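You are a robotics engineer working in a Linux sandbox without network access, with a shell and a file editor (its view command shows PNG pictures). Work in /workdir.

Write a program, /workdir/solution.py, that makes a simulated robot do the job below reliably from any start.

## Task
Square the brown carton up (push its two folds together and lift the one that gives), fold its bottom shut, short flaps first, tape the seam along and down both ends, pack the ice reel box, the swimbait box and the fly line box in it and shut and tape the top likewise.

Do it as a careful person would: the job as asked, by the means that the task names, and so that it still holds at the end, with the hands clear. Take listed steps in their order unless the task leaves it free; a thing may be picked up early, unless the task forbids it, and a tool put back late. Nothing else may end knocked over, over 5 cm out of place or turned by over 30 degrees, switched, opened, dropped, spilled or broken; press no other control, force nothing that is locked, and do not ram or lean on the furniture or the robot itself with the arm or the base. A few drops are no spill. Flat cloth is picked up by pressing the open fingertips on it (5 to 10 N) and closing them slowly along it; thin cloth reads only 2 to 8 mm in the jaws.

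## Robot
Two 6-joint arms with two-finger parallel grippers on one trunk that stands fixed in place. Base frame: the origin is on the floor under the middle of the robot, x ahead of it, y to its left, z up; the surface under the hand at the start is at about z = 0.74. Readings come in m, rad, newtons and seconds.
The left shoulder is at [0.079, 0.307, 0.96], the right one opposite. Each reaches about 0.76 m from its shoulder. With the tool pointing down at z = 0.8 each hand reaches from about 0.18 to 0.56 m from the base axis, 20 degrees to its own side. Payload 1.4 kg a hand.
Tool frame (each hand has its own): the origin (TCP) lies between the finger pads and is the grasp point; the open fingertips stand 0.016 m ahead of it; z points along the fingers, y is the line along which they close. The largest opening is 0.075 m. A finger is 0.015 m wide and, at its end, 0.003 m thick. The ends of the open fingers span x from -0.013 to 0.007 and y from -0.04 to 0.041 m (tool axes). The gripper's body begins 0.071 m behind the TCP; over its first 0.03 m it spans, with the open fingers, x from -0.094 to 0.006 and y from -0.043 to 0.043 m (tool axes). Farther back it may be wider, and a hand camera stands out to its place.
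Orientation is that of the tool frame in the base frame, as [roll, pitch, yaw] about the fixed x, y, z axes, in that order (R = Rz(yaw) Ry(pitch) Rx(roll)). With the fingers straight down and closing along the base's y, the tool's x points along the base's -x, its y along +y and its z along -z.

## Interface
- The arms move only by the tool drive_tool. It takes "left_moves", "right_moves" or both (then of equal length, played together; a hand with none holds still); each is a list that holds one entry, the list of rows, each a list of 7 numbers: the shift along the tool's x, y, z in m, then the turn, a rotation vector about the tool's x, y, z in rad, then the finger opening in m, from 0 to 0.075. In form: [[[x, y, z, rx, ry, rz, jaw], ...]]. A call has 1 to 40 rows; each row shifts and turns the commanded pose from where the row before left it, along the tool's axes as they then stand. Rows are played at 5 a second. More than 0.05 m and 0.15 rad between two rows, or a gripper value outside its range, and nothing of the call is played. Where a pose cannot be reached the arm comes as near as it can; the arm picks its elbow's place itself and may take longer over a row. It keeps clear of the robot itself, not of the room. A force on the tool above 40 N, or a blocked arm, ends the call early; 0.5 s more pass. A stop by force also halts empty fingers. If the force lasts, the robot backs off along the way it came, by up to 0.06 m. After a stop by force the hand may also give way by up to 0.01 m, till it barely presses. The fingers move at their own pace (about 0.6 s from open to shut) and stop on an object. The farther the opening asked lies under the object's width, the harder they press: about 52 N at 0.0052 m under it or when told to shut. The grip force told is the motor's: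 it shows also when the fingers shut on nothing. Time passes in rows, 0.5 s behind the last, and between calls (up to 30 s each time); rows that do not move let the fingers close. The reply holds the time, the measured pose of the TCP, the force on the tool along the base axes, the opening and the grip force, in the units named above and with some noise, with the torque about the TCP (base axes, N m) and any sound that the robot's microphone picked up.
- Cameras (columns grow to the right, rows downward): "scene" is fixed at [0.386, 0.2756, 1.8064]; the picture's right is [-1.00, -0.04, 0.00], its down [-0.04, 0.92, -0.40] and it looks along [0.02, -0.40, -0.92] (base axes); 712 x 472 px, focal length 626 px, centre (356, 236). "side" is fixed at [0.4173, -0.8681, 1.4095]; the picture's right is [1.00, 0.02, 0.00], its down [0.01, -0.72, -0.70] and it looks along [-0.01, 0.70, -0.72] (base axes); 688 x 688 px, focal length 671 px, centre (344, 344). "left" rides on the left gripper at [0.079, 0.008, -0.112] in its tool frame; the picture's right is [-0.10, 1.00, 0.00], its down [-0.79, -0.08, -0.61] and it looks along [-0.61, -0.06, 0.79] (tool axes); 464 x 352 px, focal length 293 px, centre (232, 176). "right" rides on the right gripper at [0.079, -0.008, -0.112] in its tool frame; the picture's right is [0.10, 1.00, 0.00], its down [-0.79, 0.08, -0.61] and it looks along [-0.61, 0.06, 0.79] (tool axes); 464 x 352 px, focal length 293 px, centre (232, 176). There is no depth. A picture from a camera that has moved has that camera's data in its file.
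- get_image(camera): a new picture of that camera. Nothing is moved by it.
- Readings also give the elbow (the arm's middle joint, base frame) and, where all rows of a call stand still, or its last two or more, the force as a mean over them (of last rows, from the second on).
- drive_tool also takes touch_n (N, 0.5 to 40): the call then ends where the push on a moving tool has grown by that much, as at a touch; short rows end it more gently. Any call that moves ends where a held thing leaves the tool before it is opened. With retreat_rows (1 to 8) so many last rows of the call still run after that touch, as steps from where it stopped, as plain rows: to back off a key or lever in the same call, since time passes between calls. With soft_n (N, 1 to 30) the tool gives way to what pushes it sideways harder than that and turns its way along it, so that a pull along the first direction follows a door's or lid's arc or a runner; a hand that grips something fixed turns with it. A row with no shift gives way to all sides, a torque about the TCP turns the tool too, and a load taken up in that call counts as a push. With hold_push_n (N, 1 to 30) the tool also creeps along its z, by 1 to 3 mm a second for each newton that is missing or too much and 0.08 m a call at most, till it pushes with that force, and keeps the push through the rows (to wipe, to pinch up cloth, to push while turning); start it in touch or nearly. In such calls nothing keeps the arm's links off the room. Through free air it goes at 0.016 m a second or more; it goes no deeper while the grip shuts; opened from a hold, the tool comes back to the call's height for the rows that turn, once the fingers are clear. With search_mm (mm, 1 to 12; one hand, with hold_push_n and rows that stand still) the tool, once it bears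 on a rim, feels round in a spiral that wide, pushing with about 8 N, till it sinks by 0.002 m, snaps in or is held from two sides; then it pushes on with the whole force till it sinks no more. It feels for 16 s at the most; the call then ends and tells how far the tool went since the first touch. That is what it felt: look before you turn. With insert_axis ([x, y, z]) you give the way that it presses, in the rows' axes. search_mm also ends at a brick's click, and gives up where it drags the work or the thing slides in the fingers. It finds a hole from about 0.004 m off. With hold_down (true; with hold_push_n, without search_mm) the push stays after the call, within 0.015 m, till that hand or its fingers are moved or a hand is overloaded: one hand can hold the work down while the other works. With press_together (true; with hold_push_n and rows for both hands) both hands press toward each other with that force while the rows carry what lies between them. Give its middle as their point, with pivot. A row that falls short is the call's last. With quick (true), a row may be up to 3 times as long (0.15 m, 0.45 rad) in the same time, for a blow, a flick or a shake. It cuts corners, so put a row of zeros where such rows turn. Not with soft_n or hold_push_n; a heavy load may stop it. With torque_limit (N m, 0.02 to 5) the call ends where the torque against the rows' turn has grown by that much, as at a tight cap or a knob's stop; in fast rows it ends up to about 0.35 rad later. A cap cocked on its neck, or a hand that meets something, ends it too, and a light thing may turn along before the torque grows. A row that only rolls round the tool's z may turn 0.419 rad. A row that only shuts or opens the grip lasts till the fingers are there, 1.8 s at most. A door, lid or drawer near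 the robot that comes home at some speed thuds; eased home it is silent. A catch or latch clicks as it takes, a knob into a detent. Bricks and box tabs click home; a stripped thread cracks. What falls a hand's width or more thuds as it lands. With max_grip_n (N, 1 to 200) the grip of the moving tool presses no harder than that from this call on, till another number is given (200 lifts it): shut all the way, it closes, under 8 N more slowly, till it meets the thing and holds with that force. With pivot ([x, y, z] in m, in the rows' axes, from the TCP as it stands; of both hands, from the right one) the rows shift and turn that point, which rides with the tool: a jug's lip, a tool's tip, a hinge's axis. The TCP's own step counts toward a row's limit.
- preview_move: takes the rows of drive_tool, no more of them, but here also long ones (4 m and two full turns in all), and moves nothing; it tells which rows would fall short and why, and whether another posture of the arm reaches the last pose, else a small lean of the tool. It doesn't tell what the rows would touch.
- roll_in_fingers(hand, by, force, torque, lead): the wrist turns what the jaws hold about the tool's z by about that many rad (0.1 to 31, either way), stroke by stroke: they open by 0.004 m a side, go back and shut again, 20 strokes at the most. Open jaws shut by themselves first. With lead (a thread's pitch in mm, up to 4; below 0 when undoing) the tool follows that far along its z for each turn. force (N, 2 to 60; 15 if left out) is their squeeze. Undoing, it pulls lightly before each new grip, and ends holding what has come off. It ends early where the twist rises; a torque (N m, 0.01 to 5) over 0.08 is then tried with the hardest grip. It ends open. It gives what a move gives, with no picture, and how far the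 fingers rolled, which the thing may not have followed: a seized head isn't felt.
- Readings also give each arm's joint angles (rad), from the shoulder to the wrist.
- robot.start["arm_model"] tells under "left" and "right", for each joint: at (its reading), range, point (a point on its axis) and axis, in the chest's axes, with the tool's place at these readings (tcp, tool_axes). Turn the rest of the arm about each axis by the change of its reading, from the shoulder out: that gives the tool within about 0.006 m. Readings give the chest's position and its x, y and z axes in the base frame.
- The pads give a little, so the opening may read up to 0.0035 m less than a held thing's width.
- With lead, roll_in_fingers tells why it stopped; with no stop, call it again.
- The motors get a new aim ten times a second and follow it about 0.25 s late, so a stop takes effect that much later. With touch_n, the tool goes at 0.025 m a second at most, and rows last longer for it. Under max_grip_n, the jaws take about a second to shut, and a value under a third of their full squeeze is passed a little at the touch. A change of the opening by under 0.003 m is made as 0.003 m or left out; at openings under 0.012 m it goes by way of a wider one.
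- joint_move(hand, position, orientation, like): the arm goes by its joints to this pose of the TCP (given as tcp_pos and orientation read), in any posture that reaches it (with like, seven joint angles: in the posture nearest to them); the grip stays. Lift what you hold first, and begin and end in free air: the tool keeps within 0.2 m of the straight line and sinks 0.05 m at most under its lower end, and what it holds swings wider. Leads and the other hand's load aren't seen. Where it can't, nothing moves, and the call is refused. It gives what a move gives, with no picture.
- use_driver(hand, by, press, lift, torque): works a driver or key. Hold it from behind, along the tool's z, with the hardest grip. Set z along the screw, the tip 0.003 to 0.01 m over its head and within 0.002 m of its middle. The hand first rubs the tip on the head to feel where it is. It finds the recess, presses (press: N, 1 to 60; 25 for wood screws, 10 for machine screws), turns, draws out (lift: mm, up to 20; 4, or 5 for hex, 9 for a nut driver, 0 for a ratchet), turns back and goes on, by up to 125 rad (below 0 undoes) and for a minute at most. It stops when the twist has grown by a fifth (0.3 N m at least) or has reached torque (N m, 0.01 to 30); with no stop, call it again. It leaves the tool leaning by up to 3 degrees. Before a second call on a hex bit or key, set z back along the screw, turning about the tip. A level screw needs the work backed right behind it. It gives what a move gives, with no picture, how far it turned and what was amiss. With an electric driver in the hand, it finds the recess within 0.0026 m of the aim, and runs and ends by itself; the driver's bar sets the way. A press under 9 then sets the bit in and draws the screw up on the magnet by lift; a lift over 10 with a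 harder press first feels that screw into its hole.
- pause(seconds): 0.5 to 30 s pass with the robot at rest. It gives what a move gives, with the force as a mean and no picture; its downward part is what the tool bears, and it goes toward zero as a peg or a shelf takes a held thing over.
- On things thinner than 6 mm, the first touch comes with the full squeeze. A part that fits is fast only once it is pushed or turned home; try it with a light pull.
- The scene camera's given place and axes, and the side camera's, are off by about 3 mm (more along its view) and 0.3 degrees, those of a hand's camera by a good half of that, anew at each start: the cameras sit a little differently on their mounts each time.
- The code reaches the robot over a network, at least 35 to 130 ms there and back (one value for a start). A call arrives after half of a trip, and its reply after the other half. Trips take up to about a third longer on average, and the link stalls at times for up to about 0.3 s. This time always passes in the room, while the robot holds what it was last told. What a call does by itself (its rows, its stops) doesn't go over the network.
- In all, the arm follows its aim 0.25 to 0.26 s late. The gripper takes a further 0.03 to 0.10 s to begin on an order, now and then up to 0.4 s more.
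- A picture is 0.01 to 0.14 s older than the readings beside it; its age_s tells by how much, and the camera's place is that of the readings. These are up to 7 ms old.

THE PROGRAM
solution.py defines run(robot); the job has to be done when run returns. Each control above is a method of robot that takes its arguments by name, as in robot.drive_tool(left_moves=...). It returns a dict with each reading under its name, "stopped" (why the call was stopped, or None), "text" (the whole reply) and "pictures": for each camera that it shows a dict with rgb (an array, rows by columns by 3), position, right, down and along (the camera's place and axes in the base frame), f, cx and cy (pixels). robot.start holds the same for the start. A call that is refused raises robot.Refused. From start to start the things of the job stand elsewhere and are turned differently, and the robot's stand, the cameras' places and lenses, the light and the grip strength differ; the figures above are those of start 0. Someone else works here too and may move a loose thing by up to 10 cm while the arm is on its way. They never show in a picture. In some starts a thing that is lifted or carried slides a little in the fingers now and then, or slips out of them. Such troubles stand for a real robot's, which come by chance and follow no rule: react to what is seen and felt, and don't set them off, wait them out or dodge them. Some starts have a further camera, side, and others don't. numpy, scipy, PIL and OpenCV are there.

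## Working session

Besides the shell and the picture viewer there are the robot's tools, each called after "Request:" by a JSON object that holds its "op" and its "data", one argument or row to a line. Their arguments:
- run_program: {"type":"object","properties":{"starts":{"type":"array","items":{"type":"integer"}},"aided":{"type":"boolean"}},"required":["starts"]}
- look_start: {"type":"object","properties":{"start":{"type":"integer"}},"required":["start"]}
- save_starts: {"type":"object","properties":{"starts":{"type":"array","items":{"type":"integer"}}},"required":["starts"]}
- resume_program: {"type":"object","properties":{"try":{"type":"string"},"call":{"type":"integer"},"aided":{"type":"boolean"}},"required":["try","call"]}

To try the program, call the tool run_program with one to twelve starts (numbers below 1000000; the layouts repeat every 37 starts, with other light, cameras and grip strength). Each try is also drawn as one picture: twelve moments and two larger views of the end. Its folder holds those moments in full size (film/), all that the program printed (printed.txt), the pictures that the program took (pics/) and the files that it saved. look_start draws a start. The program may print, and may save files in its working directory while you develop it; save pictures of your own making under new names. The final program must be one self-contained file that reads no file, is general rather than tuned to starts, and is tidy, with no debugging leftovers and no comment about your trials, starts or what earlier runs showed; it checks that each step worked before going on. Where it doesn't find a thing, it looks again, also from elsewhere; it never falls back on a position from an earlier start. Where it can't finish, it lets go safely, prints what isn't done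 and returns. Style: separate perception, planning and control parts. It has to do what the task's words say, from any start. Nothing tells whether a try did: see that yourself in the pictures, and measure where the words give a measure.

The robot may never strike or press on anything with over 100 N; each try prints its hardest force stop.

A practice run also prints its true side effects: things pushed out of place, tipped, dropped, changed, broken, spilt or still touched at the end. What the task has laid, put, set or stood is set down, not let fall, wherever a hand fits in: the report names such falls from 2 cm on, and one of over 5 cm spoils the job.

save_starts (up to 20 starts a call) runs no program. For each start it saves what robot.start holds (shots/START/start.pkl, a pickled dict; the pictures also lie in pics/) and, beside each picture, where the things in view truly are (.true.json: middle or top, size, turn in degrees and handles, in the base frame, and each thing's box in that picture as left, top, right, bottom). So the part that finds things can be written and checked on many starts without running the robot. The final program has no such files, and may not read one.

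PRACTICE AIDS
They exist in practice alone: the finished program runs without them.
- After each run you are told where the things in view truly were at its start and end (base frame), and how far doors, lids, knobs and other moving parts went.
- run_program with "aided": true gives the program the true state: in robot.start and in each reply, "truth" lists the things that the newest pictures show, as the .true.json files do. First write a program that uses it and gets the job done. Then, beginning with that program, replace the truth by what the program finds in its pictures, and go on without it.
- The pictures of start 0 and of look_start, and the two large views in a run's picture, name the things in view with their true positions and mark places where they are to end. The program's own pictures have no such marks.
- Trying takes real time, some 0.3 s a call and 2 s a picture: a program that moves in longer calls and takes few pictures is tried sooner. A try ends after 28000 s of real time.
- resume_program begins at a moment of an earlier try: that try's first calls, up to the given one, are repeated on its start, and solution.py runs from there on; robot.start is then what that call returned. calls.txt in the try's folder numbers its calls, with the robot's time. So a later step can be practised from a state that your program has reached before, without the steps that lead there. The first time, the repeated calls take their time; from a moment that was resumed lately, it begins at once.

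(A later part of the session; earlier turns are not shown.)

```bash
cd /workdir; cat src/62_lookout.py; cat src/22_shapes.py
```

```text
# ----------------------------------------------------------------------------------------------
# Control: taking pictures and keeping the scene up to date
# ----------------------------------------------------------------------------------------------

SEARCH_SPOTS = (("right", 0.43, -0.5), ("left", 0.45, 0.2), ("left", 0.62, 0.1), ("right", 0.45, -0.2),
                ("left", 0.3, 0.1), ("right", 0.3, -0.45), ("left", 0.45, 0.38), ("right", 0.55, -0.62),
                ("right", 0.65, -0.2))
SURE, LIKELY, FAIR = 0.7, 0.45, 0.35
FEW_POINTS, BARE, STAYS_SHUT = 25, 0.05, 66 * DEG


class Lookout:
    def __init__(self, rig):
        self.rig, self.scene = rig, rig.scene
        self.fixed = [camera for camera in rig.calibration.cameras if camera not in HANDS]

    def views(self, *hands):
        """New pictures from the fixed cameras and from these hands where they are."""
        return [self.rig.view(camera) for camera in self.fixed + list(hands)]

    def look(self, hand, points, **wishes):
        """Take a hand's camera to where it sees the points."""
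        rig = self.rig
        rig.travel(hand, plan_look(self.scene, hand, rig.calibration.mounts[hand], rig.at(hand), rig.balls(OTHER[hand]),
                                   points, **wishes))
        return rig.view(hand)

    def look_over(self, hand, x, y):
        return self.look(hand, np.column_stack(grid(x + vec(-0.12, 0, 0.12), y + vec(-0.13, 0, 0.13), [TABLE])),
                         distance=0.4)

    def survey(self):
        """Calibrate hands and cameras on the flat carton, and find everything."""
        rig, scene = self.rig, self.scene
        scene.put(at(Thing(LEAFLET, {}, [Block(pose((0.8, -0.1, 0.88)), (0.56, 1.0, 0.3))]), pose()))
        views = [rig.view(camera, picture) for camera, picture in rig.reading["pictures"].items()]
        rig.rest(*HANDS)
        views += self.views()
        flat = Carton(frame=lying(upright(TABLE * Z, -SHUT), FLAT))
        for spots in np.array_split(np.arange(len(SEARCH_SPOTS)), 4):
            views += [self.look_over(*SEARCH_SPOTS[k]) for k in spots[:2]]
            rough = [view for view in views if view.camera not in HANDS]
            fits = [refined(rough, guess, TRUNK) for guess in guesses(views, flat, [flat.frame[:3, :3]])]
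            scene.put(best_fit(fits).thing)
            for hand in HANDS:
                rig.rest(OTHER[hand])
                earlier = []
                for _ in range(5):
                    views.append(self.look(hand, scene.carton.hull().rim(0, 0.13), unlike=earlier, distance=0.36))
                    earlier.append(rig.at(hand))
            rig.rest(*HANDS)
            if rig.calibration.fit(views, scene.carton, TRUNK + PLINTHS).share > FAIR:
                break
        else:
            raise Stuck(f"the {CARTON} is nowhere to be seen")
        scene.put(right_way_round(views, scene.carton))
        scene.table = find_table(views)
        del scene.things[LEAFLET]
        for thing in [leaflet(), tape_gun(), *map(item, ITEMS)]:
            scene.put(self.search([thing], [np.eye(3)], views))

    def search(self, shapes, attitudes, views):
        """Find a thing anywhere. Where these views don't show it, look again and from elsewhere.

        A spot at which a little of it seems to show is looked at next.
        """
        name, hands = shapes[0].name, [hand for hand in HANDS if hand not in self.rig.held]
        spots, hints, newer = [None] + [spot for spot in SEARCH_SPOTS if spot[0] in hands], [], []
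        choices = [views]
        while True:
            for choice in choices:
                fit = best_fit(find(choice, shape, attitudes, self.scene.hiding(name)) for shape in shapes)
                if fit.hits >= FEW_POINTS and fit.share >= FAIR * (0.6 if name == LEAFLET else 1):
                    return fit.thing
            is_hint = fit.hits > FEW_POINTS / 3 and all(gap(hint, fit.thing.frame)[0] > 0.1 for hint in hints)
            if not newer:
                self.rig.rest(*HANDS)
            elif is_hint and len(hints) < 3:
                hints.append(fit.thing.frame)
                spots.insert(0, (max(hands, key=lambda hand: SIDE[hand] * hints[-1][1, 3]), *hints[-1][:2, 3]))
            if not spots:
                raise Stuck(f"the {name} is nowhere to be seen")
            spot = spots.pop(0)
            newer += [self.look_over(*spot)] if spot else self.views()
            choices = [view for view in views if view.camera in HANDS] + newer, newer

    def look_over_boxes(self):
        """A view from above of the boxes on the table, which the carton may hide from the fixed cameras."""
        middles = [self.scene.things[name].frame[:3, 3] for name in ITEMS if name in self.scene.things]
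        return [self.look("left", np.array(middles), facing=Z, distance=0.38)] if middles else []

    def check_boxes(self, views, but):
        """Someone may move a box to where a hand is about to go; these views must not show any at a new place."""
        for name in [name for name in ITEMS if name in self.scene.things and name != but]:
            box, hiding = self.scene.things[name], self.scene.hiding(name)
            fit = refined(views, box, hiding)
            if fit.share < SURE or fit.hits < FEW_POINTS:
                fit = best_fit([fit, find(views, box, [box.frame[:3, :3]], hiding)])
            if fit.hits >= FEW_POINTS and fit.share > 0.6 and gap(fit.thing.frame, box.frame)[0] > 0.02:
                self.scene.put(nearest_twin(fit.thing, box.frame))
                raise Moved(f"the {name} is not where it was")

    def glance(self, name, views, *other_shapes):
        """Correct a thing's pose by these views. Gives False if they show that it is gone."""
        shapes, hiding = [self.scene.things[name], *other_shapes], self.scene.hiding(name)
        fit = best_fit(refined(views, shape, hiding) for shape in shapes)
        if fit.shown < FEW_POINTS:
            return True
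        if fit.share < SURE:
            fit = best_fit([fit] + [find(views, shape, [shape.frame[:3, :3]], hiding) for shape in shapes])
        if fit.share < SURE and name in ITEMS:
            tipped = find(views, fit.thing, resting_attitudes(fit.thing), hiding)
            fit = tipped if tipped.share > max(SURE, fit.share + 0.15) and tipped.hits > fit.hits else fit
        if fit.share >= FAIR:
            self.scene.put(nearest_twin(fit.thing, shapes[0].frame))
        return fit.share >= FAIR

    def locate(self, name, views, *other_shapes):
        """Correct a thing's pose by these views, or find it anew if it is not there."""
        if not self.glance(name, views, *other_shapes):
            self.find_anew(name, views, *other_shapes)
        return self.scene.things[name]

    def find_anew(self, name, views, *other_shapes):
        thing = self.scene.things[name]
        self.scene.put(nearest_twin(self.search([thing, *other_shapes], resting_attitudes(thing), views), thing.frame))

    def inspect(self, name, hands=None, *other_shapes):
        """Locate a thing with a hand's camera brought to look at it."""
        expected = self.scene.things[name]
        self.glance(name, self.views(), *other_shapes)
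        thing = self.scene.things[name]
        points = apply(thing.frame, thing.corners())
        hands = hands or [max(set(HANDS) - set(self.rig.held), key=lambda hand: SIDE[hand] * points[:, 1].mean())]
        with self.scene.wary_of(expected):
            views = [self.look(hand, points) for hand in hands]
        return self.locate(name, views + self.views(), expected, *other_shapes)

    def inspect_load(self, hand, from_aside=False):
        """Find out how a thing sits in a hand's fingers; from aside, the other hand's camera sees how it is tilted."""
        rig, (name, _), other = self.rig, self.rig.held[hand], OTHER[hand]
        thing, tool, aside = self.scene.things[name], rig.at(hand), []
        if from_aside:
            aside = [self.look(other, apply(thing.frame, thing.solids[0].corners()), distance=0.28,
                               facing=tool[:3, 1] * np.sign(tool[:3, 1] @ (ARM_BASE[other] - tool[:3, 3])))]
            aside[0].doubt = 0.02
        views, hiding = self.views(hand), self.scene.hiding(name)
        fit = refined(aside + views, thing, hiding, NARROWING, tool)
        if max(fit.share, refined(views, fit.thing, hiding, NARROWING[-1:], tool).share) < LIKELY:
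            raise Mishap(f"the {name} has shifted in the fingers")
        self.scene.put(fit.thing)
        rig.held[hand] = name, inverse(fit.thing.frame) @ tool
        return rig.held[hand][1]

    def look_on_flaps(self, first):
        """Views of the standing carton's upper end from both hands, one after the other, and from the fixed cameras."""
        frame = self.scene.carton.rightward().frame
        points = apply(frame, np.column_stack(grid((-0.11, 0, 0.11), (-0.07, 0.07), [LID])))
        return [self.look(hand, points, facing=unit(Z - 0.7 * SIDE[hand] * frame[:3, 0]), distance=0.27)
                for hand in (first, OTHER[first]) if hand not in self.rig.held] + self.views()

    def inspect_flaps(self, hand, flaps=(), angle=0):
        """Locate the standing carton and read its upper flaps, of which this hand may have folded some to an angle."""
        scene, before = self.scene, self.scene.carton.upper
        self.glance(CARTON, self.views(hand), scene.carton.folded(flaps, angle))
        scene.put(scene.carton.changed(upper=before))
        views = self.look_on_flaps(hand)
        carton = self.locate(CARTON, views, scene.carton.folded(flaps, angle))
        open_to_view = SHORTS + LONGS if carton.upper[list(LONGS)].max() < 20 * DEG else LONGS
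        self.read_flaps(views, flaps, [index for index in open_to_view if index not in flaps])

    def read_flaps(self, views, flaps, untouched=()):
        """Read the angles of some upper flaps, and check those of untouched ones."""
        carton, hiding = self.scene.carton, self.scene.hiding(CARTON)
        for index in (*flaps, *untouched):
            carton = with_flap_read(views, carton, index, hiding, 7.0 if index in untouched else 2.0)
        self.scene.put(refined(views, carton, hiding, NARROWING[2:]).thing)

    def sees_shut(self, views):
        """Whether both long flaps, which have been pressed shut, are so in these views."""
        self.scene.put(self.scene.carton.folded(range(4), SHUT))
        self.read_flaps(views, (), LONGS)
        return self.scene.carton.upper[list(LONGS)].min() > STAYS_SHUT

    def relocate_carton(self, views, closely):
        """Find the carton after a move that was cut short; one that lies may have opened or fallen flat."""
        carton = self.scene.carton
        unfolded = not carton.stands() and max(*carton.upper, *carton.lower) < 20 * DEG
        carton = self.locate(CARTON, views, *(opening_stages(carton.place()) if unfolded else ()))
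        if closely and carton.stands():
            self.inspect_flaps("right")
        elif closely:
            self.inspect(CARTON)

    def sees_inside(self, hand, name):
        """Whether a box shows within the open carton, from where the hand is or else from right above."""
        carton, (colour, _) = self.scene.carton, ITEMS[name]
        if not carton.stands() or carton.lower.min() < 80 * DEG:
            return False
        points = apply(carton.frame, np.column_stack(grid(np.arange(-9, 10) / 100, np.arange(-6, 7) / 100, [0])))

        def shows(view):
            view.chroma -= TINT_IN_CARTON
            coloured = sample(view.like(colour), view.project(points)) > 0.5
            return np.sum(view.clear_to(points, carton.blocks()) & coloured) > 8

        return shows(self.rig.view(hand)) or any(
            shows(self.look(hand, points[::7], facing=unit(Z + 0.3 * carton.frame[:3, :3] @ side))) for side in SIDES)

    def inspect_tape(self):
        """Whether the long flaps stay shut, and tape lies along the seam and down both ends."""
        self.rig.rest(*HANDS)
        carton, views = self.scene.carton, self.views()
        for hand, end in (("right", X), ("left", -X)):
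            points = apply(carton.frame, [ON_END * end + LID * Z, ON_END * end - 0.01 * Z, LID * Z])
            views.append(self.look(hand, points, facing=carton.frame[:3, :3] @ unit(end + 0.2 * Z), distance=0.26))
        self.locate(CARTON, views)
        if not (self.sees_shut(views) or self.sees_shut(views + self.look_on_flaps("right"))):
            return False
        self.scene.put(self.scene.carton.folded(range(4), SHUT))
        return not np.any(tape_contrasts(views, self.scene.carton) < BARE)


# ----------------------------------------------------------------------------------------------
# Shapes of the things. A carton's frame lies amid its walls, x along the seam, z toward the end at work
# ----------------------------------------------------------------------------------------------

TABLE = 0.74
BOARD, FLAP = 0.0035, 0.0764
INSIDE, OUTSIDE = vec(0.22, 0.15), vec(0.227, 0.157, 0.101)
SIDES = (X, -X, Y, -Y)
SHORTS, LONGS = (0, 1), (2, 3)
SHUT = np.pi / 2
LID = 0.0524
FLAT = 2 * DEG
CARTON, GUN, LEAFLET = "brown carton", "tape gun", "leaflet"
ITEMS = {"ice reel box": ("blue", (0.085, 0.056, 0.04)),
         "fly line box": ("yellow", (0.09, 0.052, 0.035)),
         "swimbait box": ("green", (0.125, 0.045, 0.03))}
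HANDLE, ROLL, ROLLER = vec(-0.091, -0.017, 0), vec(0.036, 0.0085, 0), vec(0.1415, -0.0505, 0)
ROLLER_RADIUS, GUN_WEIGHT, GUN_WEIGHT_POINT = 0.012, 4.0, vec(0.02, 0, 0)
GUN_ON_HUB = rot(-4 * DEG * Y) @ rot(np.pi * X)
GUN_ON_EDGE = [rot(roll * X) @ rot(pitch * DEG * Z) for roll, pitch in ((-SHUT, -21), (-SHUT, 47), (SHUT, 7))]
CORNERS = np.column_stack(grid(*[[-1, 1]] * 3))


class Block:
    """A box."""

    def __init__(self, frame, size):
        self.frame, self.half = frame, np.asarray(size, float) / 2

    def corners(self):
        return apply(self.frame, CORNERS * self.half)

    def local(self, points):
        return (points - self.frame[:3, 3]) @ self.frame[:3, :3]

    def distance(self, points):
        beyond = np.abs(self.local(points)) - self.half
        outside = np.maximum(beyond, 0)
        return np.sqrt(dot(outside, outside)) + np.minimum(beyond.max(axis=-1), 0)

    def hides(self, eye, points):
        """Whether the box lies between the eye and each point."""
        start, way = self.local(eye), self.local(points) - self.local(eye) + 1e-12
        first, second = (-self.half - start) / way, (self.half - start) / way
        enters, leaves = np.minimum(first, second).max(axis=-1), np.maximum(first, second).min(axis=-1)
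        return (enters < leaves) & (enters < 1) & (leaves > 0)

    def balls(self, pitch=0.04):
        """Balls that fill the box."""
        radius = min(self.half.min(), pitch / 2)
        ticks = [np.linspace(radius - h, h - radius, int(np.ceil(2 * (h - radius) / pitch)) + 1) for h in self.half]
        points = np.column_stack(grid(*ticks))
        return np.column_stack([apply(self.frame, points), np.full(len(points), radius)])

    def rim(self, inset, pitch):
        """Points a little within the box's edges."""
        half = np.maximum(self.half - inset, 0)
        points = np.column_stack(grid(*[np.linspace(-h, h, int(np.ceil(2 * h / pitch)) + 1) for h in half]))
        return apply(self.frame, points[np.isclose(np.abs(points), half).sum(axis=1) >= 2])


def moved(frame, blocks, grown=0.0):
    return [Block(frame @ block.frame, 2 * (block.half + grown)) for block in blocks]


def disc(middle, radius, height, strips=6):
    size = 2 * radius * np.cos(np.pi / 2 / strips), 2 * radius * np.sin(np.pi / 2 / strips), height
    return [Block(upright(middle, np.pi * k / strips), size) for k in range(strips)]


def crease(side):
    """The middle of the upper crease of the wall that faces this way."""
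    return side * (np.append(INSIDE, 0) + BOARD) / 2 + Z * (0.0467 if side[0] else 0.0506)


def span(side):
    return INSIDE[1] if side[0] else INSIDE[0]


def wall(side):
    return Block(pose(crease(side) * (1, 1, 0), np.column_stack([Z, cross(side, Z), side])),
                 (2 * crease(side)[2], span(side), BOARD))


def flap(side, angle, end=1):
    """A flap of the upper (1) or lower (-1) end; its x runs out from the crease and its z faces outward."""
    out, face = swung(end * Z, -side, angle), swung(side, end * Z, angle)
    return Block(pose(crease(side) * (1, 1, end) + out * FLAP / 2, np.column_stack([out, cross(face, out), face])),
                 (FLAP, span(side) - 2 * BOARD, BOARD))


def lying(place, opened):
    """The frame of a carton that lies on a long wall at this place, whose x runs to the fold that lifts."""
    height = BOARD + INSIDE[1] / 2 * np.sin(opened)
    return place @ pose(height * Z + INSIDE[1] / 2 * np.cos(opened) * X, np.column_stack([X, Z, -Y]))


class Thing:
    """Something on the table: coloured parts to know it by, screens that may hide these, solid blocks, and a pose."""

    screens = ()

    def __init__(self, name, parts, solids, screens=()):
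        self.name, self.parts, self.solids, self.screens = name, parts, solids, screens
        self.frame = None

    def blocks(self, grown=0.0):
        return [] if self.frame is None else moved(self.frame, self.solids, grown)

    def corners(self):
        return np.vstack([block.corners() for block in self.solids])

    def hull(self):
        low, high = self.corners().min(axis=0), self.corners().max(axis=0)
        return Block(self.frame @ pose((low + high) / 2), high - low)

    def load(self, grip):
        """The thing as balls in the frame of the tool that holds it so."""
        return np.vstack([block.balls(0.03) for block in moved(inverse(grip), self.solids)])

    def resting(self, frames):
        """These poses, raised or lowered onto the table."""
        return shifted(frames, (TABLE - apply(frames, self.corners())[..., 2].min(axis=-1))[..., None] * Z)


class Carton(Thing):
    """Four walls that may lean, with flaps at both ends; their angles are in the order of SIDES."""

    def __init__(self, lean=FLAT - SHUT, upper=(0, 0, 0, 0), lower=(0, 0, 0, 0), frame=None):
        self.lean, self.upper, self.lower = lean, vec(*upper), vec(*lower)
        hinge = -INSIDE[1] / 2 * Y
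        skew = INSIDE[1] * (swung(Y, -X, lean) - Y)
        self.seats = [shifted(turned(pose(), lean * Z, hinge + side * INSIDE[0] / 2), -skew / 2) if side[0]
                      else pose(skew * side[1] / 2) for side in SIDES]
        solids = [moved(seat, [wall(side), flap(side, high), flap(side, low, -1)])
                  for seat, side, high, low in zip(self.seats, SIDES, upper, lower)]
        super().__init__(CARTON, {"card": sum(solids, [])}, sum(solids, []))
        self.frame = frame

    def changed(self, **changes):
        return Carton(**{"lean": self.lean, "upper": self.upper, "lower": self.lower, "frame": self.frame, **changes})

    def folded(self, flaps, angle):
        return self.changed(upper=np.where(np.isin(range(4), flaps), angle, self.upper))

    def seat(self, index):
        """The frame in which one wall and its flaps lie as they would in a square carton."""
        return self.frame @ self.seats[index]

    def without_flap(self, index):
        return [block for k, block in enumerate(self.blocks()) if k != 3 * index + 1]

    def squared(self, index):
        """The carton with its walls square, and one of them where it is."""
        return self.changed(lean=0, frame=self.seat(index))

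    def place(self):
        """Where the lower wall of a lying carton is."""
        return self.frame @ inverse(lying(pose(), self.lean + SHUT))

    def is_flat(self):
        return self.lean < 2 * FLAT - SHUT

    def stands(self):
        return self.frame[2, 2] > 0.7

    def half_turned(self):
        """The same carton, described with its x and y reversed."""
        order = [1, 0, 3, 2]
        return Carton(self.lean, self.upper[order], self.lower[order], self.frame @ pose(axes=rot(np.pi * Z)))

    def rightward(self):
        """The same carton, described with its x toward the robot's right."""
        return self.half_turned() if self.frame[1, 0] > 0 else self

    def like(self, frame):
        """The same carton, described so that it rests as at this pose and is turned least from it."""
        return min(self, self.half_turned(),
                   key=lambda twin: gap(twin.frame, frame)[1] - 4 * twin.frame[2, :3] @ frame[2, :3])

    def other_end(self):
        """The same carton, described with the other end as the one at work."""
        order = [0, 1, 3, 2]
        return Carton(-self.lean, self.lower[order], self.upper[order], self.frame @ pose(axes=rot(np.pi * X)))


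def opening_stages(place):
    """The carton lying at a place: squared up, half open and flat."""
    return [Carton(opened - SHUT, frame=lying(place, opened)) for opened in (85 * DEG, 45 * DEG, FLAT)]


def item(name):
    colour, size = ITEMS[name]
    return Thing(name, {colour: [Block(pose(), size)]}, [Block(pose(), size)])


def tape_gun():
    """Its x runs from the handle to the nose; it lies on its steel plate, with z up."""
    handle = Block(pose(HANDLE), (0.125, 0.022, 0.032))
    nose = [Block(pose((0.107, -0.035, 0)), (0.036, 0.055, 0.058)), Block(pose(ROLLER), (0.024, 0.024, 0.058))]
    plate = Block(pose((0.03, 0, -0.028)), (0.15, 0.058, 0.002))
    rounded_handle = [Block(pose(HANDLE), size) for size in ((0.125, 0.022, 0.026), (0.125, 0.014, 0.034))]
    return Thing(GUN, {"red": rounded_handle + disc(ROLL + 0.0225 * Z, 0.0375, 0.003)},
                 [handle] + nose + disc(ROLL, 0.054, 0.058, strips=3),
                 [plate] + disc(ROLL - 0.004 * Z, 0.052, 0.044, strips=3))


def leaflet():
    """A board that leans back from its lower edge, with a stand behind it."""
    up = swung(Z, X, 24 * DEG)
    board = Block(pose(0.1475 * up, np.column_stack([up, Y, cross(up, Y)])), (0.295, 0.42, 0.002))
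    return Thing(LEAFLET, {"paper": [board]}, [board, Block(pose((0.145, 0, 0.1)), (0.11, 0.42, 0.2))])
```

```bash
cd /workdir; cat src/32_finding.py; cat exp/drop.py; cat dev/gunlog.sh
```

```text
# ----------------------------------------------------------------------------------------------
# Perception: calibration, and finding the things
# ----------------------------------------------------------------------------------------------

JOINT_DOUBT = vec(0.5, 1.0, 1.0, 2.0, 2.0, 3.0) * DEG
BASE_DOUBT, BASE_LEAN = vec(0.003, 0.003, 0.002, 0.3 * DEG, 0.45 * DEG, 0.1 * DEG), -0.7 * DEG * Y
MOUNT_DOUBT = vec(*[0.0018] * 3, *[0.2 * DEG] * 3)
FIXED_DOUBT = vec(0.003, 0.003, 0.006, *[0.3 * DEG] * 3)
PLACE_DOUBT = vec(0.03, 0.03, 0.3)
GRIP_DOUBT = vec(0.008, 0.001, 0.008, 0.5 * DEG, 8 * DEG, 0.5 * DEG)
NARROWING = (0.024, 0.012, 0.006, 0.003, 0.003)


def read_pose(reading, hand):
    return pose(reading[hand + "_tcp_pos"], Rotation.from_euler("xyz", reading[hand + "_orientation"]).as_matrix())


def nudged(frame, values):
    """A pose slid along the table and turned about its own place."""
    return shifted(turned(frame, values[2] * Z, frame[:3, 3]), (values[0], values[1], 0))


def weights_of(lines):
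    """Neighbouring points of an outline err together, so each counts for only a part of a measurement."""
    return 0.15 * np.concatenate([line.weights for line in lines])


def drifts_of(lines):
    """How the misses of all outlines change as each of their views drifts."""
    return block_diag(*[line.normals for line in lines])


class Calibration:
    """What lies between the told poses of hands and cameras and the true ones.

    Each joint reads a little off. The readings are made good for the fingertips in front of the shoulder,
    which acts as a shift of the arm's base.
    """

    def __init__(self, start):
        self.cameras = list(start["pictures"])
        self.mounts = {hand: inverse(read_pose(start, hand)) @ camera_frame(start["pictures"][hand]) for hand in HANDS}
        self.doubt = np.concatenate([JOINT_DOUBT, BASE_DOUBT] * 2
                                    + [MOUNT_DOUBT if camera in HANDS else FIXED_DOUBT for camera in self.cameras])
        self.take(np.zeros(len(self.doubt)))

    def take(self, values):
        self.values, self.offsets, self.bases = values, {}, {}
        for hand, (offsets, base) in zip(HANDS, values[:24].reshape(2, 2, 6)):
            home = pose(ARM_BASE[hand] + (0.31, 0, -0.1), rot(np.pi * Y))
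            shift = base[:3] + (bent(hand, home, 0) - bent(hand, home, offsets))[:3, 3]
            self.offsets[hand] = offsets
            self.bases[hand] = shifted(turned(pose(), BASE_LEAN + base[3:], home[:3, 3]), shift)
            ARM_ERRORS[hand] = self.bases[hand], offsets + sag(hand, home)

    def bent(self, hand, tool, sense):
        return bent(hand, tool, sense * (self.offsets[hand] + sag(hand, tool))) @ inverse(bent(hand, tool, 0)) @ tool

    def true(self, hand, read):
        return self.bases[hand] @ self.bent(hand, read, 1)

    def read(self, hand, true):
        return self.bent(hand, inverse(self.bases[hand]) @ true, -1)

    def camera(self, camera, given):
        if camera in HANDS:
            given = self.true(camera, given @ inverse(self.mounts[camera])) @ self.mounts[camera]
        error = self.values[24:].reshape(-1, 6)[self.cameras.index(camera)]
        return given @ pose(error[:3], rot(error[3:]))

    def fit(self, views, carton, hiding):
        """Fit all errors, and the carton's place, to its outline in many views."""
        start, count = carton.frame, len(self.values)
        spread = np.concatenate([self.doubt, PLACE_DOUBT / 3, np.full(2 * len(views), 0.001)])
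        values = np.zeros(len(spread))

        def misses(trial):
            self.take(trial[:count])
            carton.frame = nudged(start, trial[count:count + 3])
            for view in views:
                view.frame = self.camera(view.camera, view.given)
            blocks = carton.blocks()
            return np.concatenate([line.misses(blocks) for line in lines])

        for within in (0.036, 0.03) + NARROWING:
            lines = [Outline(view, carton.blocks(), hiding).search("card", within) for view in views]
            values = adjust(misses, weights_of(lines), values, spread, within / 3, drifts_of(lines))
            left_over = misses(values)
        return Fit(carton, *agreement(lines, left_over))


class Fit:
    """A thing as fitted to some views: how many points of its outline they show, and what share lie on edges."""

    def __init__(self, thing, hits, shown):
        self.thing, self.hits, self.shown, self.share = thing, hits, shown, hits / max(shown, 1)
        self.merit = hits * self.share


def best_fit(fits):
    return max(fits, key=lambda fit: fit.merit)


def at(thing, frame):
    twin = copy.copy(thing)
    twin.frame = frame
    return twin


def variants(thing, holder=None):
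    """The thing as a function of the values that pictures can correct, and how far each may be off."""
    if holder is not None:
        seat = inverse(holder) @ thing.frame
        return lambda values: at(thing, holder @ pose(values[:3], rot(values[3:6])) @ seat), GRIP_DOUBT
    if not isinstance(thing, Carton) or thing.is_flat():
        return lambda values: at(thing, nudged(thing.frame, values)), PLACE_DOUBT

    unbent, braced = np.abs(thing.upper) < 12 * DEG, max(*thing.upper[:2], *thing.lower[:2]) > 80 * DEG
    lean, upper = thing.lean * (not braced), thing.upper * ~unbent

    def shape(values):
        carton = thing.changed(lean=lean + values[3], upper=upper + values[4:])
        return at(carton, carton.resting(nudged(thing.frame, values)))

    loose = np.select([unbent, np.abs(upper - SHUT) < 12 * DEG], [2, 1], 8) if thing.stands() else np.ones(4)
    return shape, np.concatenate([PLACE_DOUBT, np.append(2 if braced else 5 if thing.stands() else 20, loose) * DEG])


def refined(views, thing, hiding, narrowing=NARROWING, holder=None):
    """Fit a thing to the views from nearby: on the table, or in the fingers of a tool at the holder's pose.

    No camera is known exactly, so each view may drift a little across its line of sight.
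    """
    shape, own_spread = variants(thing, holder)
    count, spread = len(own_spread), np.append(own_spread, np.repeat([view.doubt for view in views], 2))
    values = np.zeros(len(spread))
    (colour, _), = thing.parts.items()

    def seen(trial):
        variant = shape(trial[:count])
        return moved(variant.frame, variant.parts[colour])

    def misses(trial):
        blocks = seen(trial)
        return np.concatenate([line.misses(blocks) for line in lines])

    for within in narrowing:
        blocks, screens = seen(values), moved(shape(values[:count]).frame, thing.screens)
        lines = [Outline(view, blocks, hiding + screens).search(colour, within, drift)
                 for view, drift in zip(views, values[count:].reshape(-1, 2))]
        values = adjust(misses, weights_of(lines), values, spread, within / 3, drifts_of(lines))
    return Fit(shape(values[:count]), *agreement(lines, misses(values) + drifts_of(lines) @ values[count:]))


def board_edges(boards, ends=(1,)):
    """Points along the sides and the far or near end of boards, the way off the board there, and its normal."""
    across, along = np.linspace(-0.92, 0.92, 12), np.linspace(-0.3, 0.9, 5)
    edges = [(end * X, across[:, None] * Y) for end in ends] + [(side * Y, along[:, None] * X) for side in (-1, 1)]
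    points, outward = np.vstack([out + run for out, run in edges]), np.vstack([out + 0 * run for out, run in edges])
    return (np.array([apply(board.frame, points * board.half) for board in boards]),
            np.array([outward @ board.frame[:3, :3].T for board in boards]),
            np.array([[board.frame[:3, 2]] for board in boards]))


def edge_evidence(view, points, outward, normals, hiding):
    """How plainly card ends at each of these points: from a little below zero to one; zero out of sight or edge-on."""
    contrast = 0
    for offset in (0.003, 0.006):
        inside, outside = (view.project(points + sense * offset * outward) for sense in (-1, 1))
        shade = np.log(sample(view.light, inside) / sample(view.light, outside))
        card = sample(view.like("card"), inside)
        change = 2.5 * np.abs(shade) + 1 - sample(view.like("card"), outside)
        contrast += card * np.minimum(change, 1) - 0.3 * (1 - card)
    facing = dot(unit(view.frame[:3, 3] - points), normals)
    on_face = points - 0.004 * outward + 0.6 * BOARD * np.sign(facing)[..., None] * normals
    seen = view.clear_to(on_face, hiding) * view.clear_to(points + 0.006 * outward, ())
    return (contrast / 2 - 0.15) * seen * np.minimum(4 * np.abs(facing), 1)


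def seen_through(view, boards, hiding):
    """For each board, at how many spots of its outer half the view plainly shows something else than card."""
    spots = np.column_stack(grid((0.1, 0.45, 0.8), np.linspace(-0.85, 0.85, 6), [0]))
    points = np.array([apply(board.frame, spots * board.half) for board in boards])
    other = (view.light > 0.3) * (1 - ndimage.maximum_filter(view.like("card"), 7))
    return np.sum(sample(other, view.project(points)) * view.clear_to(points, hiding), axis=1)


def with_flap_read(views, carton, index, hiding, trust=2.0):
    """The carton with an upper flap at the angle at which it explains most edges that nothing else explains.

    Trust is the evidence that it takes to move the flap far from its supposed angle. A long flap that has been
    pressed shut springs only halfway back.
    """
    first, last = (-10, 120) if index in SHORTS else (40 if carton.upper[index] > 80 * DEG else -10, 90)
    angles = np.arange(first, last + 1, 2) * DEG
    flaps = moved(carton.seat(index), [flap(SIDES[index], angle) for angle in angles])
    others = carton.without_flap(index)
    own, opposite = board_edges(flaps), board_edges([carton.blocks()[3 * (index ^ 1) + 1]], (1, -1))
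    score = -trust * np.minimum(np.abs(angles - carton.upper[index]), 1)
    for view in views:
        weight = 1 if view.camera in HANDS else 0.5
        score += weight * edge_evidence(view, *own, hiding + others).sum(axis=1)
        score -= weight * seen_through(view, flaps, hiding + others) / 2
        taken, spots = np.maximum(edge_evidence(view, *opposite, hiding + others), 0), opposite[0] - 0.006 * opposite[1]
        score -= [weight * np.sum(taken * board.hides(view.frame[:3, 3], spots)) for board in flaps]
    return carton.folded([index], angles[np.argmax(ndimage.gaussian_filter1d(score, 1))])


def tape_contrasts(views, carton):
    """For spots along the seam and down both ends, how much the middle differs from the card on both sides of it."""
    tracks = [(np.linspace(-0.09, 0.09, 10)[:, None] * X + LID * Z, Z)]
    tracks += [(end * OUTSIDE[0] / 2 + vec(0.04, 0.03, 0.02)[:, None] * Z, end) for end in (X, -X)]
    across, contrasts = vec(-0.05, -0.044, -0.009, -0.005, 0.005, 0.009, 0.044, 0.05)[:, None] * Y, []
    for spots, face in tracks:
        points, seen = apply(carton.frame, spots[:, None] + across), []
        for view in views:
            pixels = view.project(points)
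            looks = np.dstack([sample(view.chroma, pixels), 0.5 * np.log(sample(view.light, pixels))])
            middle = np.median(looks[:, 2:6], axis=1)
            clear = view.clear_to(points, ()) & (unit(view.frame[:3, 3] - points) @ carton.frame[:3, :3] @ face > 0.25)
            sides = [np.where(clear[:, side].all(axis=1) & clear[:, 2:6].all(axis=1),
                              np.linalg.norm(middle - looks[:, side].mean(axis=1), axis=1), np.nan)
                     for side in (slice(0, 2), slice(6, 8))]
            seen.append(np.fmin(*sides))
        contrasts.append(np.fmax.reduce(seen))
    return np.concatenate(contrasts)


def likeliest(views, thing, frames, inset, pitch, count=1):
    """Those of many poses at which the thing's edges lie best within its colour."""
    (colour, blocks), = thing.parts.items()
    points = np.vstack([block.rim(inset, pitch) for block in blocks])
    points = points[np.unique(np.rint(points / (0.7 * pitch)), axis=0, return_index=True)[1]]
    for screen in thing.screens:
        points = points[~screen.hides(frames[0, 2, :3], points)]
    votes = [(view, view.free * np.minimum(2.5 * cv2.blur(view.like(colour), (3, 3)) - 1, 1)) for view in views]
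    scores = np.concatenate([sum(view.lookup(vote, view.project(apply(part, points))).sum(axis=-1)
                                 for view, vote in votes)
                             for part in np.array_split(frames, len(frames) // 2000 + 1)])
    chosen = []
    for _ in range(count):
        chosen.append(frames[scores.argmax()])
        distance, angle = gap(frames, chosen[-1])
        scores[(distance < 0.04) & (angle < 25 * DEG)] = -np.inf
    return chosen


def scattered(frame, spots, turns):
    """A pose moved to each spot on the table and turned by each angle."""
    spot, turn = grid(np.arange(len(spots)), turns)
    return upright(np.column_stack([spots[spot], np.full(len(spot), frame[2, 3])]), turn) @ pose(axes=frame[:3, :3])


def spots_in(xs, ys, pitch):
    return np.column_stack(grid(np.arange(*xs, pitch), np.arange(*ys, pitch)))


def spots_with(views, colour, height, count):
    """The spots above the table at which the views agree best on this colour."""
    spots = spots_in((0.1, 0.9), (-0.85, 0.6), 0.008)
    points = np.column_stack([spots, np.full(len(spots), height)])
    votes = sum(view.lookup(view.free * (cv2.blur(view.like(colour), (5, 5)) - 0.2), view.project(points))
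                for view in views)
    best = np.argsort(-votes)[:count]
    return spots[best[votes[best] > 0.2]]


def guesses(views, thing, attitudes):
    """A few likely poses of a thing anywhere on the table, resting in one of these attitudes."""
    (colour, blocks), = thing.parts.items()
    found = []
    for axes in attitudes:
        frame = thing.resting(pose(axes=axes))
        if colour == "card":
            frames = scattered(frame, spots_in((0.2, 0.66), (-0.5, 0.3), 0.015), np.arange(-90, 90, 6) * DEG)
            found += likeliest(views, thing, frames, 0.008, 0.06, count=3)
        elif colour == "paper":
            frames = scattered(frame, spots_in((0.45, 0.9), (-0.45, 0.2), 0.012), np.arange(-28, 29, 4) * DEG)
            found += likeliest(views, thing, frames, 0.007, 0.03, count=3)
        elif len(spots := spots_with(views, colour, apply(frame, blocks[0].frame[:3, 3])[2], 150)):
            frames = scattered(frame, spots, np.arange(0, 360, 10) * DEG)
            frames = shifted(frames, (frames[:, :3, 3] - apply(frames, blocks[0].frame[:3, 3])) * (1, 1, 0))
            found += likeliest(views, thing, frames, 0.004, 0.012, count=3)
    return [at(thing, frame) for frame in found]


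def roll_evidence(views, gun):
    """How much of the gun's roll, as far as its plate leaves that in sight, has the colours of tape and hub."""
    ring = ROLL + 0.045 * swung(X, Y, np.arange(12) * np.pi / 6)
    points = apply(gun.frame, np.vstack([ring - 0.018 * Z, ring + 0.018 * Z]))
    plate = moved(gun.frame, gun.screens[:1], 0.004)
    seen = np.array([view.clear_to(points, plate) for view in views])
    matches = [sample(np.maximum(view.like("tape"), view.like("red")), view.project(points)) for view in views]
    return np.sum(seen * matches) / (seen.sum() + 6)


def find(views, thing, attitudes, hiding):
    """The best fit of a thing anywhere on the table."""
    narrowing = NARROWING[1:] if thing.name in ITEMS else NARROWING
    fits = [refined(views, guess, hiding, narrowing) for guess in guesses(views, thing, attitudes)]
    for fit in fits if thing.name == GUN else ():
        fit.merit *= roll_evidence(views, fit.thing) ** 2
    return best_fit(fits or [Fit(thing, 0, 0)])


def resting_attitudes(thing):
    """The ways in which a thing may lie on the table."""
    if thing.name in ITEMS:
        return [np.eye(3), rot(SHUT * X), rot(SHUT * Y)]
    if thing.name == GUN:
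        return [np.eye(3), GUN_ON_HUB, *GUN_ON_EDGE]
    if thing.is_flat():
        return [thing.frame[:3, :3]]
    return [np.eye(3), rot(SHUT * X), rot(np.pi * X)]


def nearest_twin(thing, frame):
    """Of a thing's poses that look alike, the one that is turned least from this frame."""
    if thing.name == GUN or gap(thing.frame, frame)[1] < SHUT:
        return thing
    twin = at(thing, nudged(thing.frame, (0, 0, np.pi)))
    if thing.name == CARTON and not thing.is_flat():
        twin = thing.half_turned()
    return min(thing, twin, key=lambda other: gap(other.frame, frame)[1])


def right_way_round(views, carton):
    """The flat carton or its half turn, whichever has the slots of its upper layer on dark lines."""
    def darkness(twin):
        along, end, across = grid(np.linspace(0.065, 0.115, 8), [-1, 1], np.linspace(-0.012, 0.012, 17))
        points = apply(twin.place(), np.column_stack([0.04 + across, end * along, np.full(len(end), 0.01)]))
        total = 0
        for view in views:
            light = sample(view.light, view.project(points)).reshape(-1, 17)
            seen = view.clear_to(points, ()).reshape(-1, 17).all(axis=1)
            total += np.sum(seen * (np.median(light, axis=1) - light.min(axis=1) - 0.2))
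        return total

    return max(carton, at(carton, nudged(carton.frame, (0, 0, np.pi))), key=darkness)


def find_table(views):
    """The outline of the part of the table that the views show."""
    xs, ys = np.arange(0.0, 1.0, 0.01), np.arange(-1.0, 0.8, 0.01)
    points = np.column_stack(grid(xs, ys, [TABLE]))
    votes = sum(view.lookup(view.free * (view.like("table") - 0.3), view.project(points)) for view in views)
    patches, count = ndimage.label(ndimage.binary_opening(votes.reshape(len(xs), -1) > 0.2, iterations=2))
    sizes = np.bincount(patches.ravel(), minlength=2)[1:]
    table = np.isin(patches, 1 + np.flatnonzero(sizes > 0.15 * sizes.max())).ravel()
    return ConvexHull(points[table, :2]).equations if count else None


# the gun is let go at a random point of its way to the strip's start, DROPS times
DROPS = 4; Dev.drops = 0; Dev.rnd = None
_follow2 = Rig.follow
def f(s, paths, *a, **k):
    who = caller()
    if not (who.startswith('tape:') and 'travel' in who and s.held.get('right') and 'right' in paths and Dev.drops < DROPS): return _follow2(s, paths, *a, **k)
    Dev.rnd = Dev.rnd or np.random.default_rng(int(abs(s.scene.carton.frame[0, 3]) * 1e7)); Dev.drops += 1
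    path = list(paths['right']); n = int(Dev.rnd.uniform(.25, 1.1) * len(path)); n = min(n, len(path) - 1)
    _follow2(s, {'right': path[:max(n - 3, 1)]}, *a)
    name, grip = s.held['right']; keep_bearing = s.bearing
    rows, sent = [], s.sent['right']
    aims = s.calibration.read('right', s.bearing('right', np.array([path[min(max(n - 3, 1) + i, len(path) - 1)] for i in range(7)])))
    for i, aim in enumerate(aims):
        step, sent = inverse(sent) @ aim, aim
        rows.append([float(v) for v in (*step[:3, 3], *rotvec_of(step), .045 if i >= 2 else 0)])
    s.call(s.robot.drive_tool, right_moves=[rows]); s.sent['right'] = read_pose(s.reading, 'right')
    s.call(s.robot.pause, seconds=1.5)
    s.call(s.robot.drive_tool, right_moves=[[[0.] * 7] * 4])
    dlog('DROP', Dev.drops, f'{n}/{len(path)}', 'held' if s.held else '', s.gap('right'))
    raise Mishap('dropped on purpose')
Rig.follow = f
def gun_note(s, r, *a):
    if GUN in (r.name,) and GUN in Dev.truth:
        t = Dev.truth[GUN]; dlog('GUNPOSE over', quarters_over(r.frame), f'pitch {np.arcsin(r.frame[2, 0]) / DEG:.0f}', t['centre'], t['yaw'], t['tilt'], t.get('handles'), '' if GUN in Dev.fresh else 'stale')
patch(Lookout, 'search', gun_note)
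patch(Job, 'pull', lambda s, r, n: dlog('PULLED', n))
patch(Job, 'lay_gun', lambda s, r, g: dlog('LAID', xyy(g), quarters_over(g), round(g[2, 2], 2)))
#!/bin/bash
# gunlog.sh RUN [from-drop]
awk -v n=${2:-1} '/DROP/{c++} c>=n' runs/$1/log.txt | grep -E "DROP|GUNPOSE|LAID|PULLED|PRINT|FOUND tape|LOC tape|  ! \[.(stop|heard)" | grep -v "dropped on purpose" | sed -E "s/\[('[a-z]+',? ?)+\] err/err/; s/PRINT trying again:/!!/; s/tape gun //" | awk '/FOUND/{f=$0;next} /GUNPOSE/{sub(/.*GUNPOSE/,"",$0);print f $0;next} {print}' | cut -c1-${3:-175}
```

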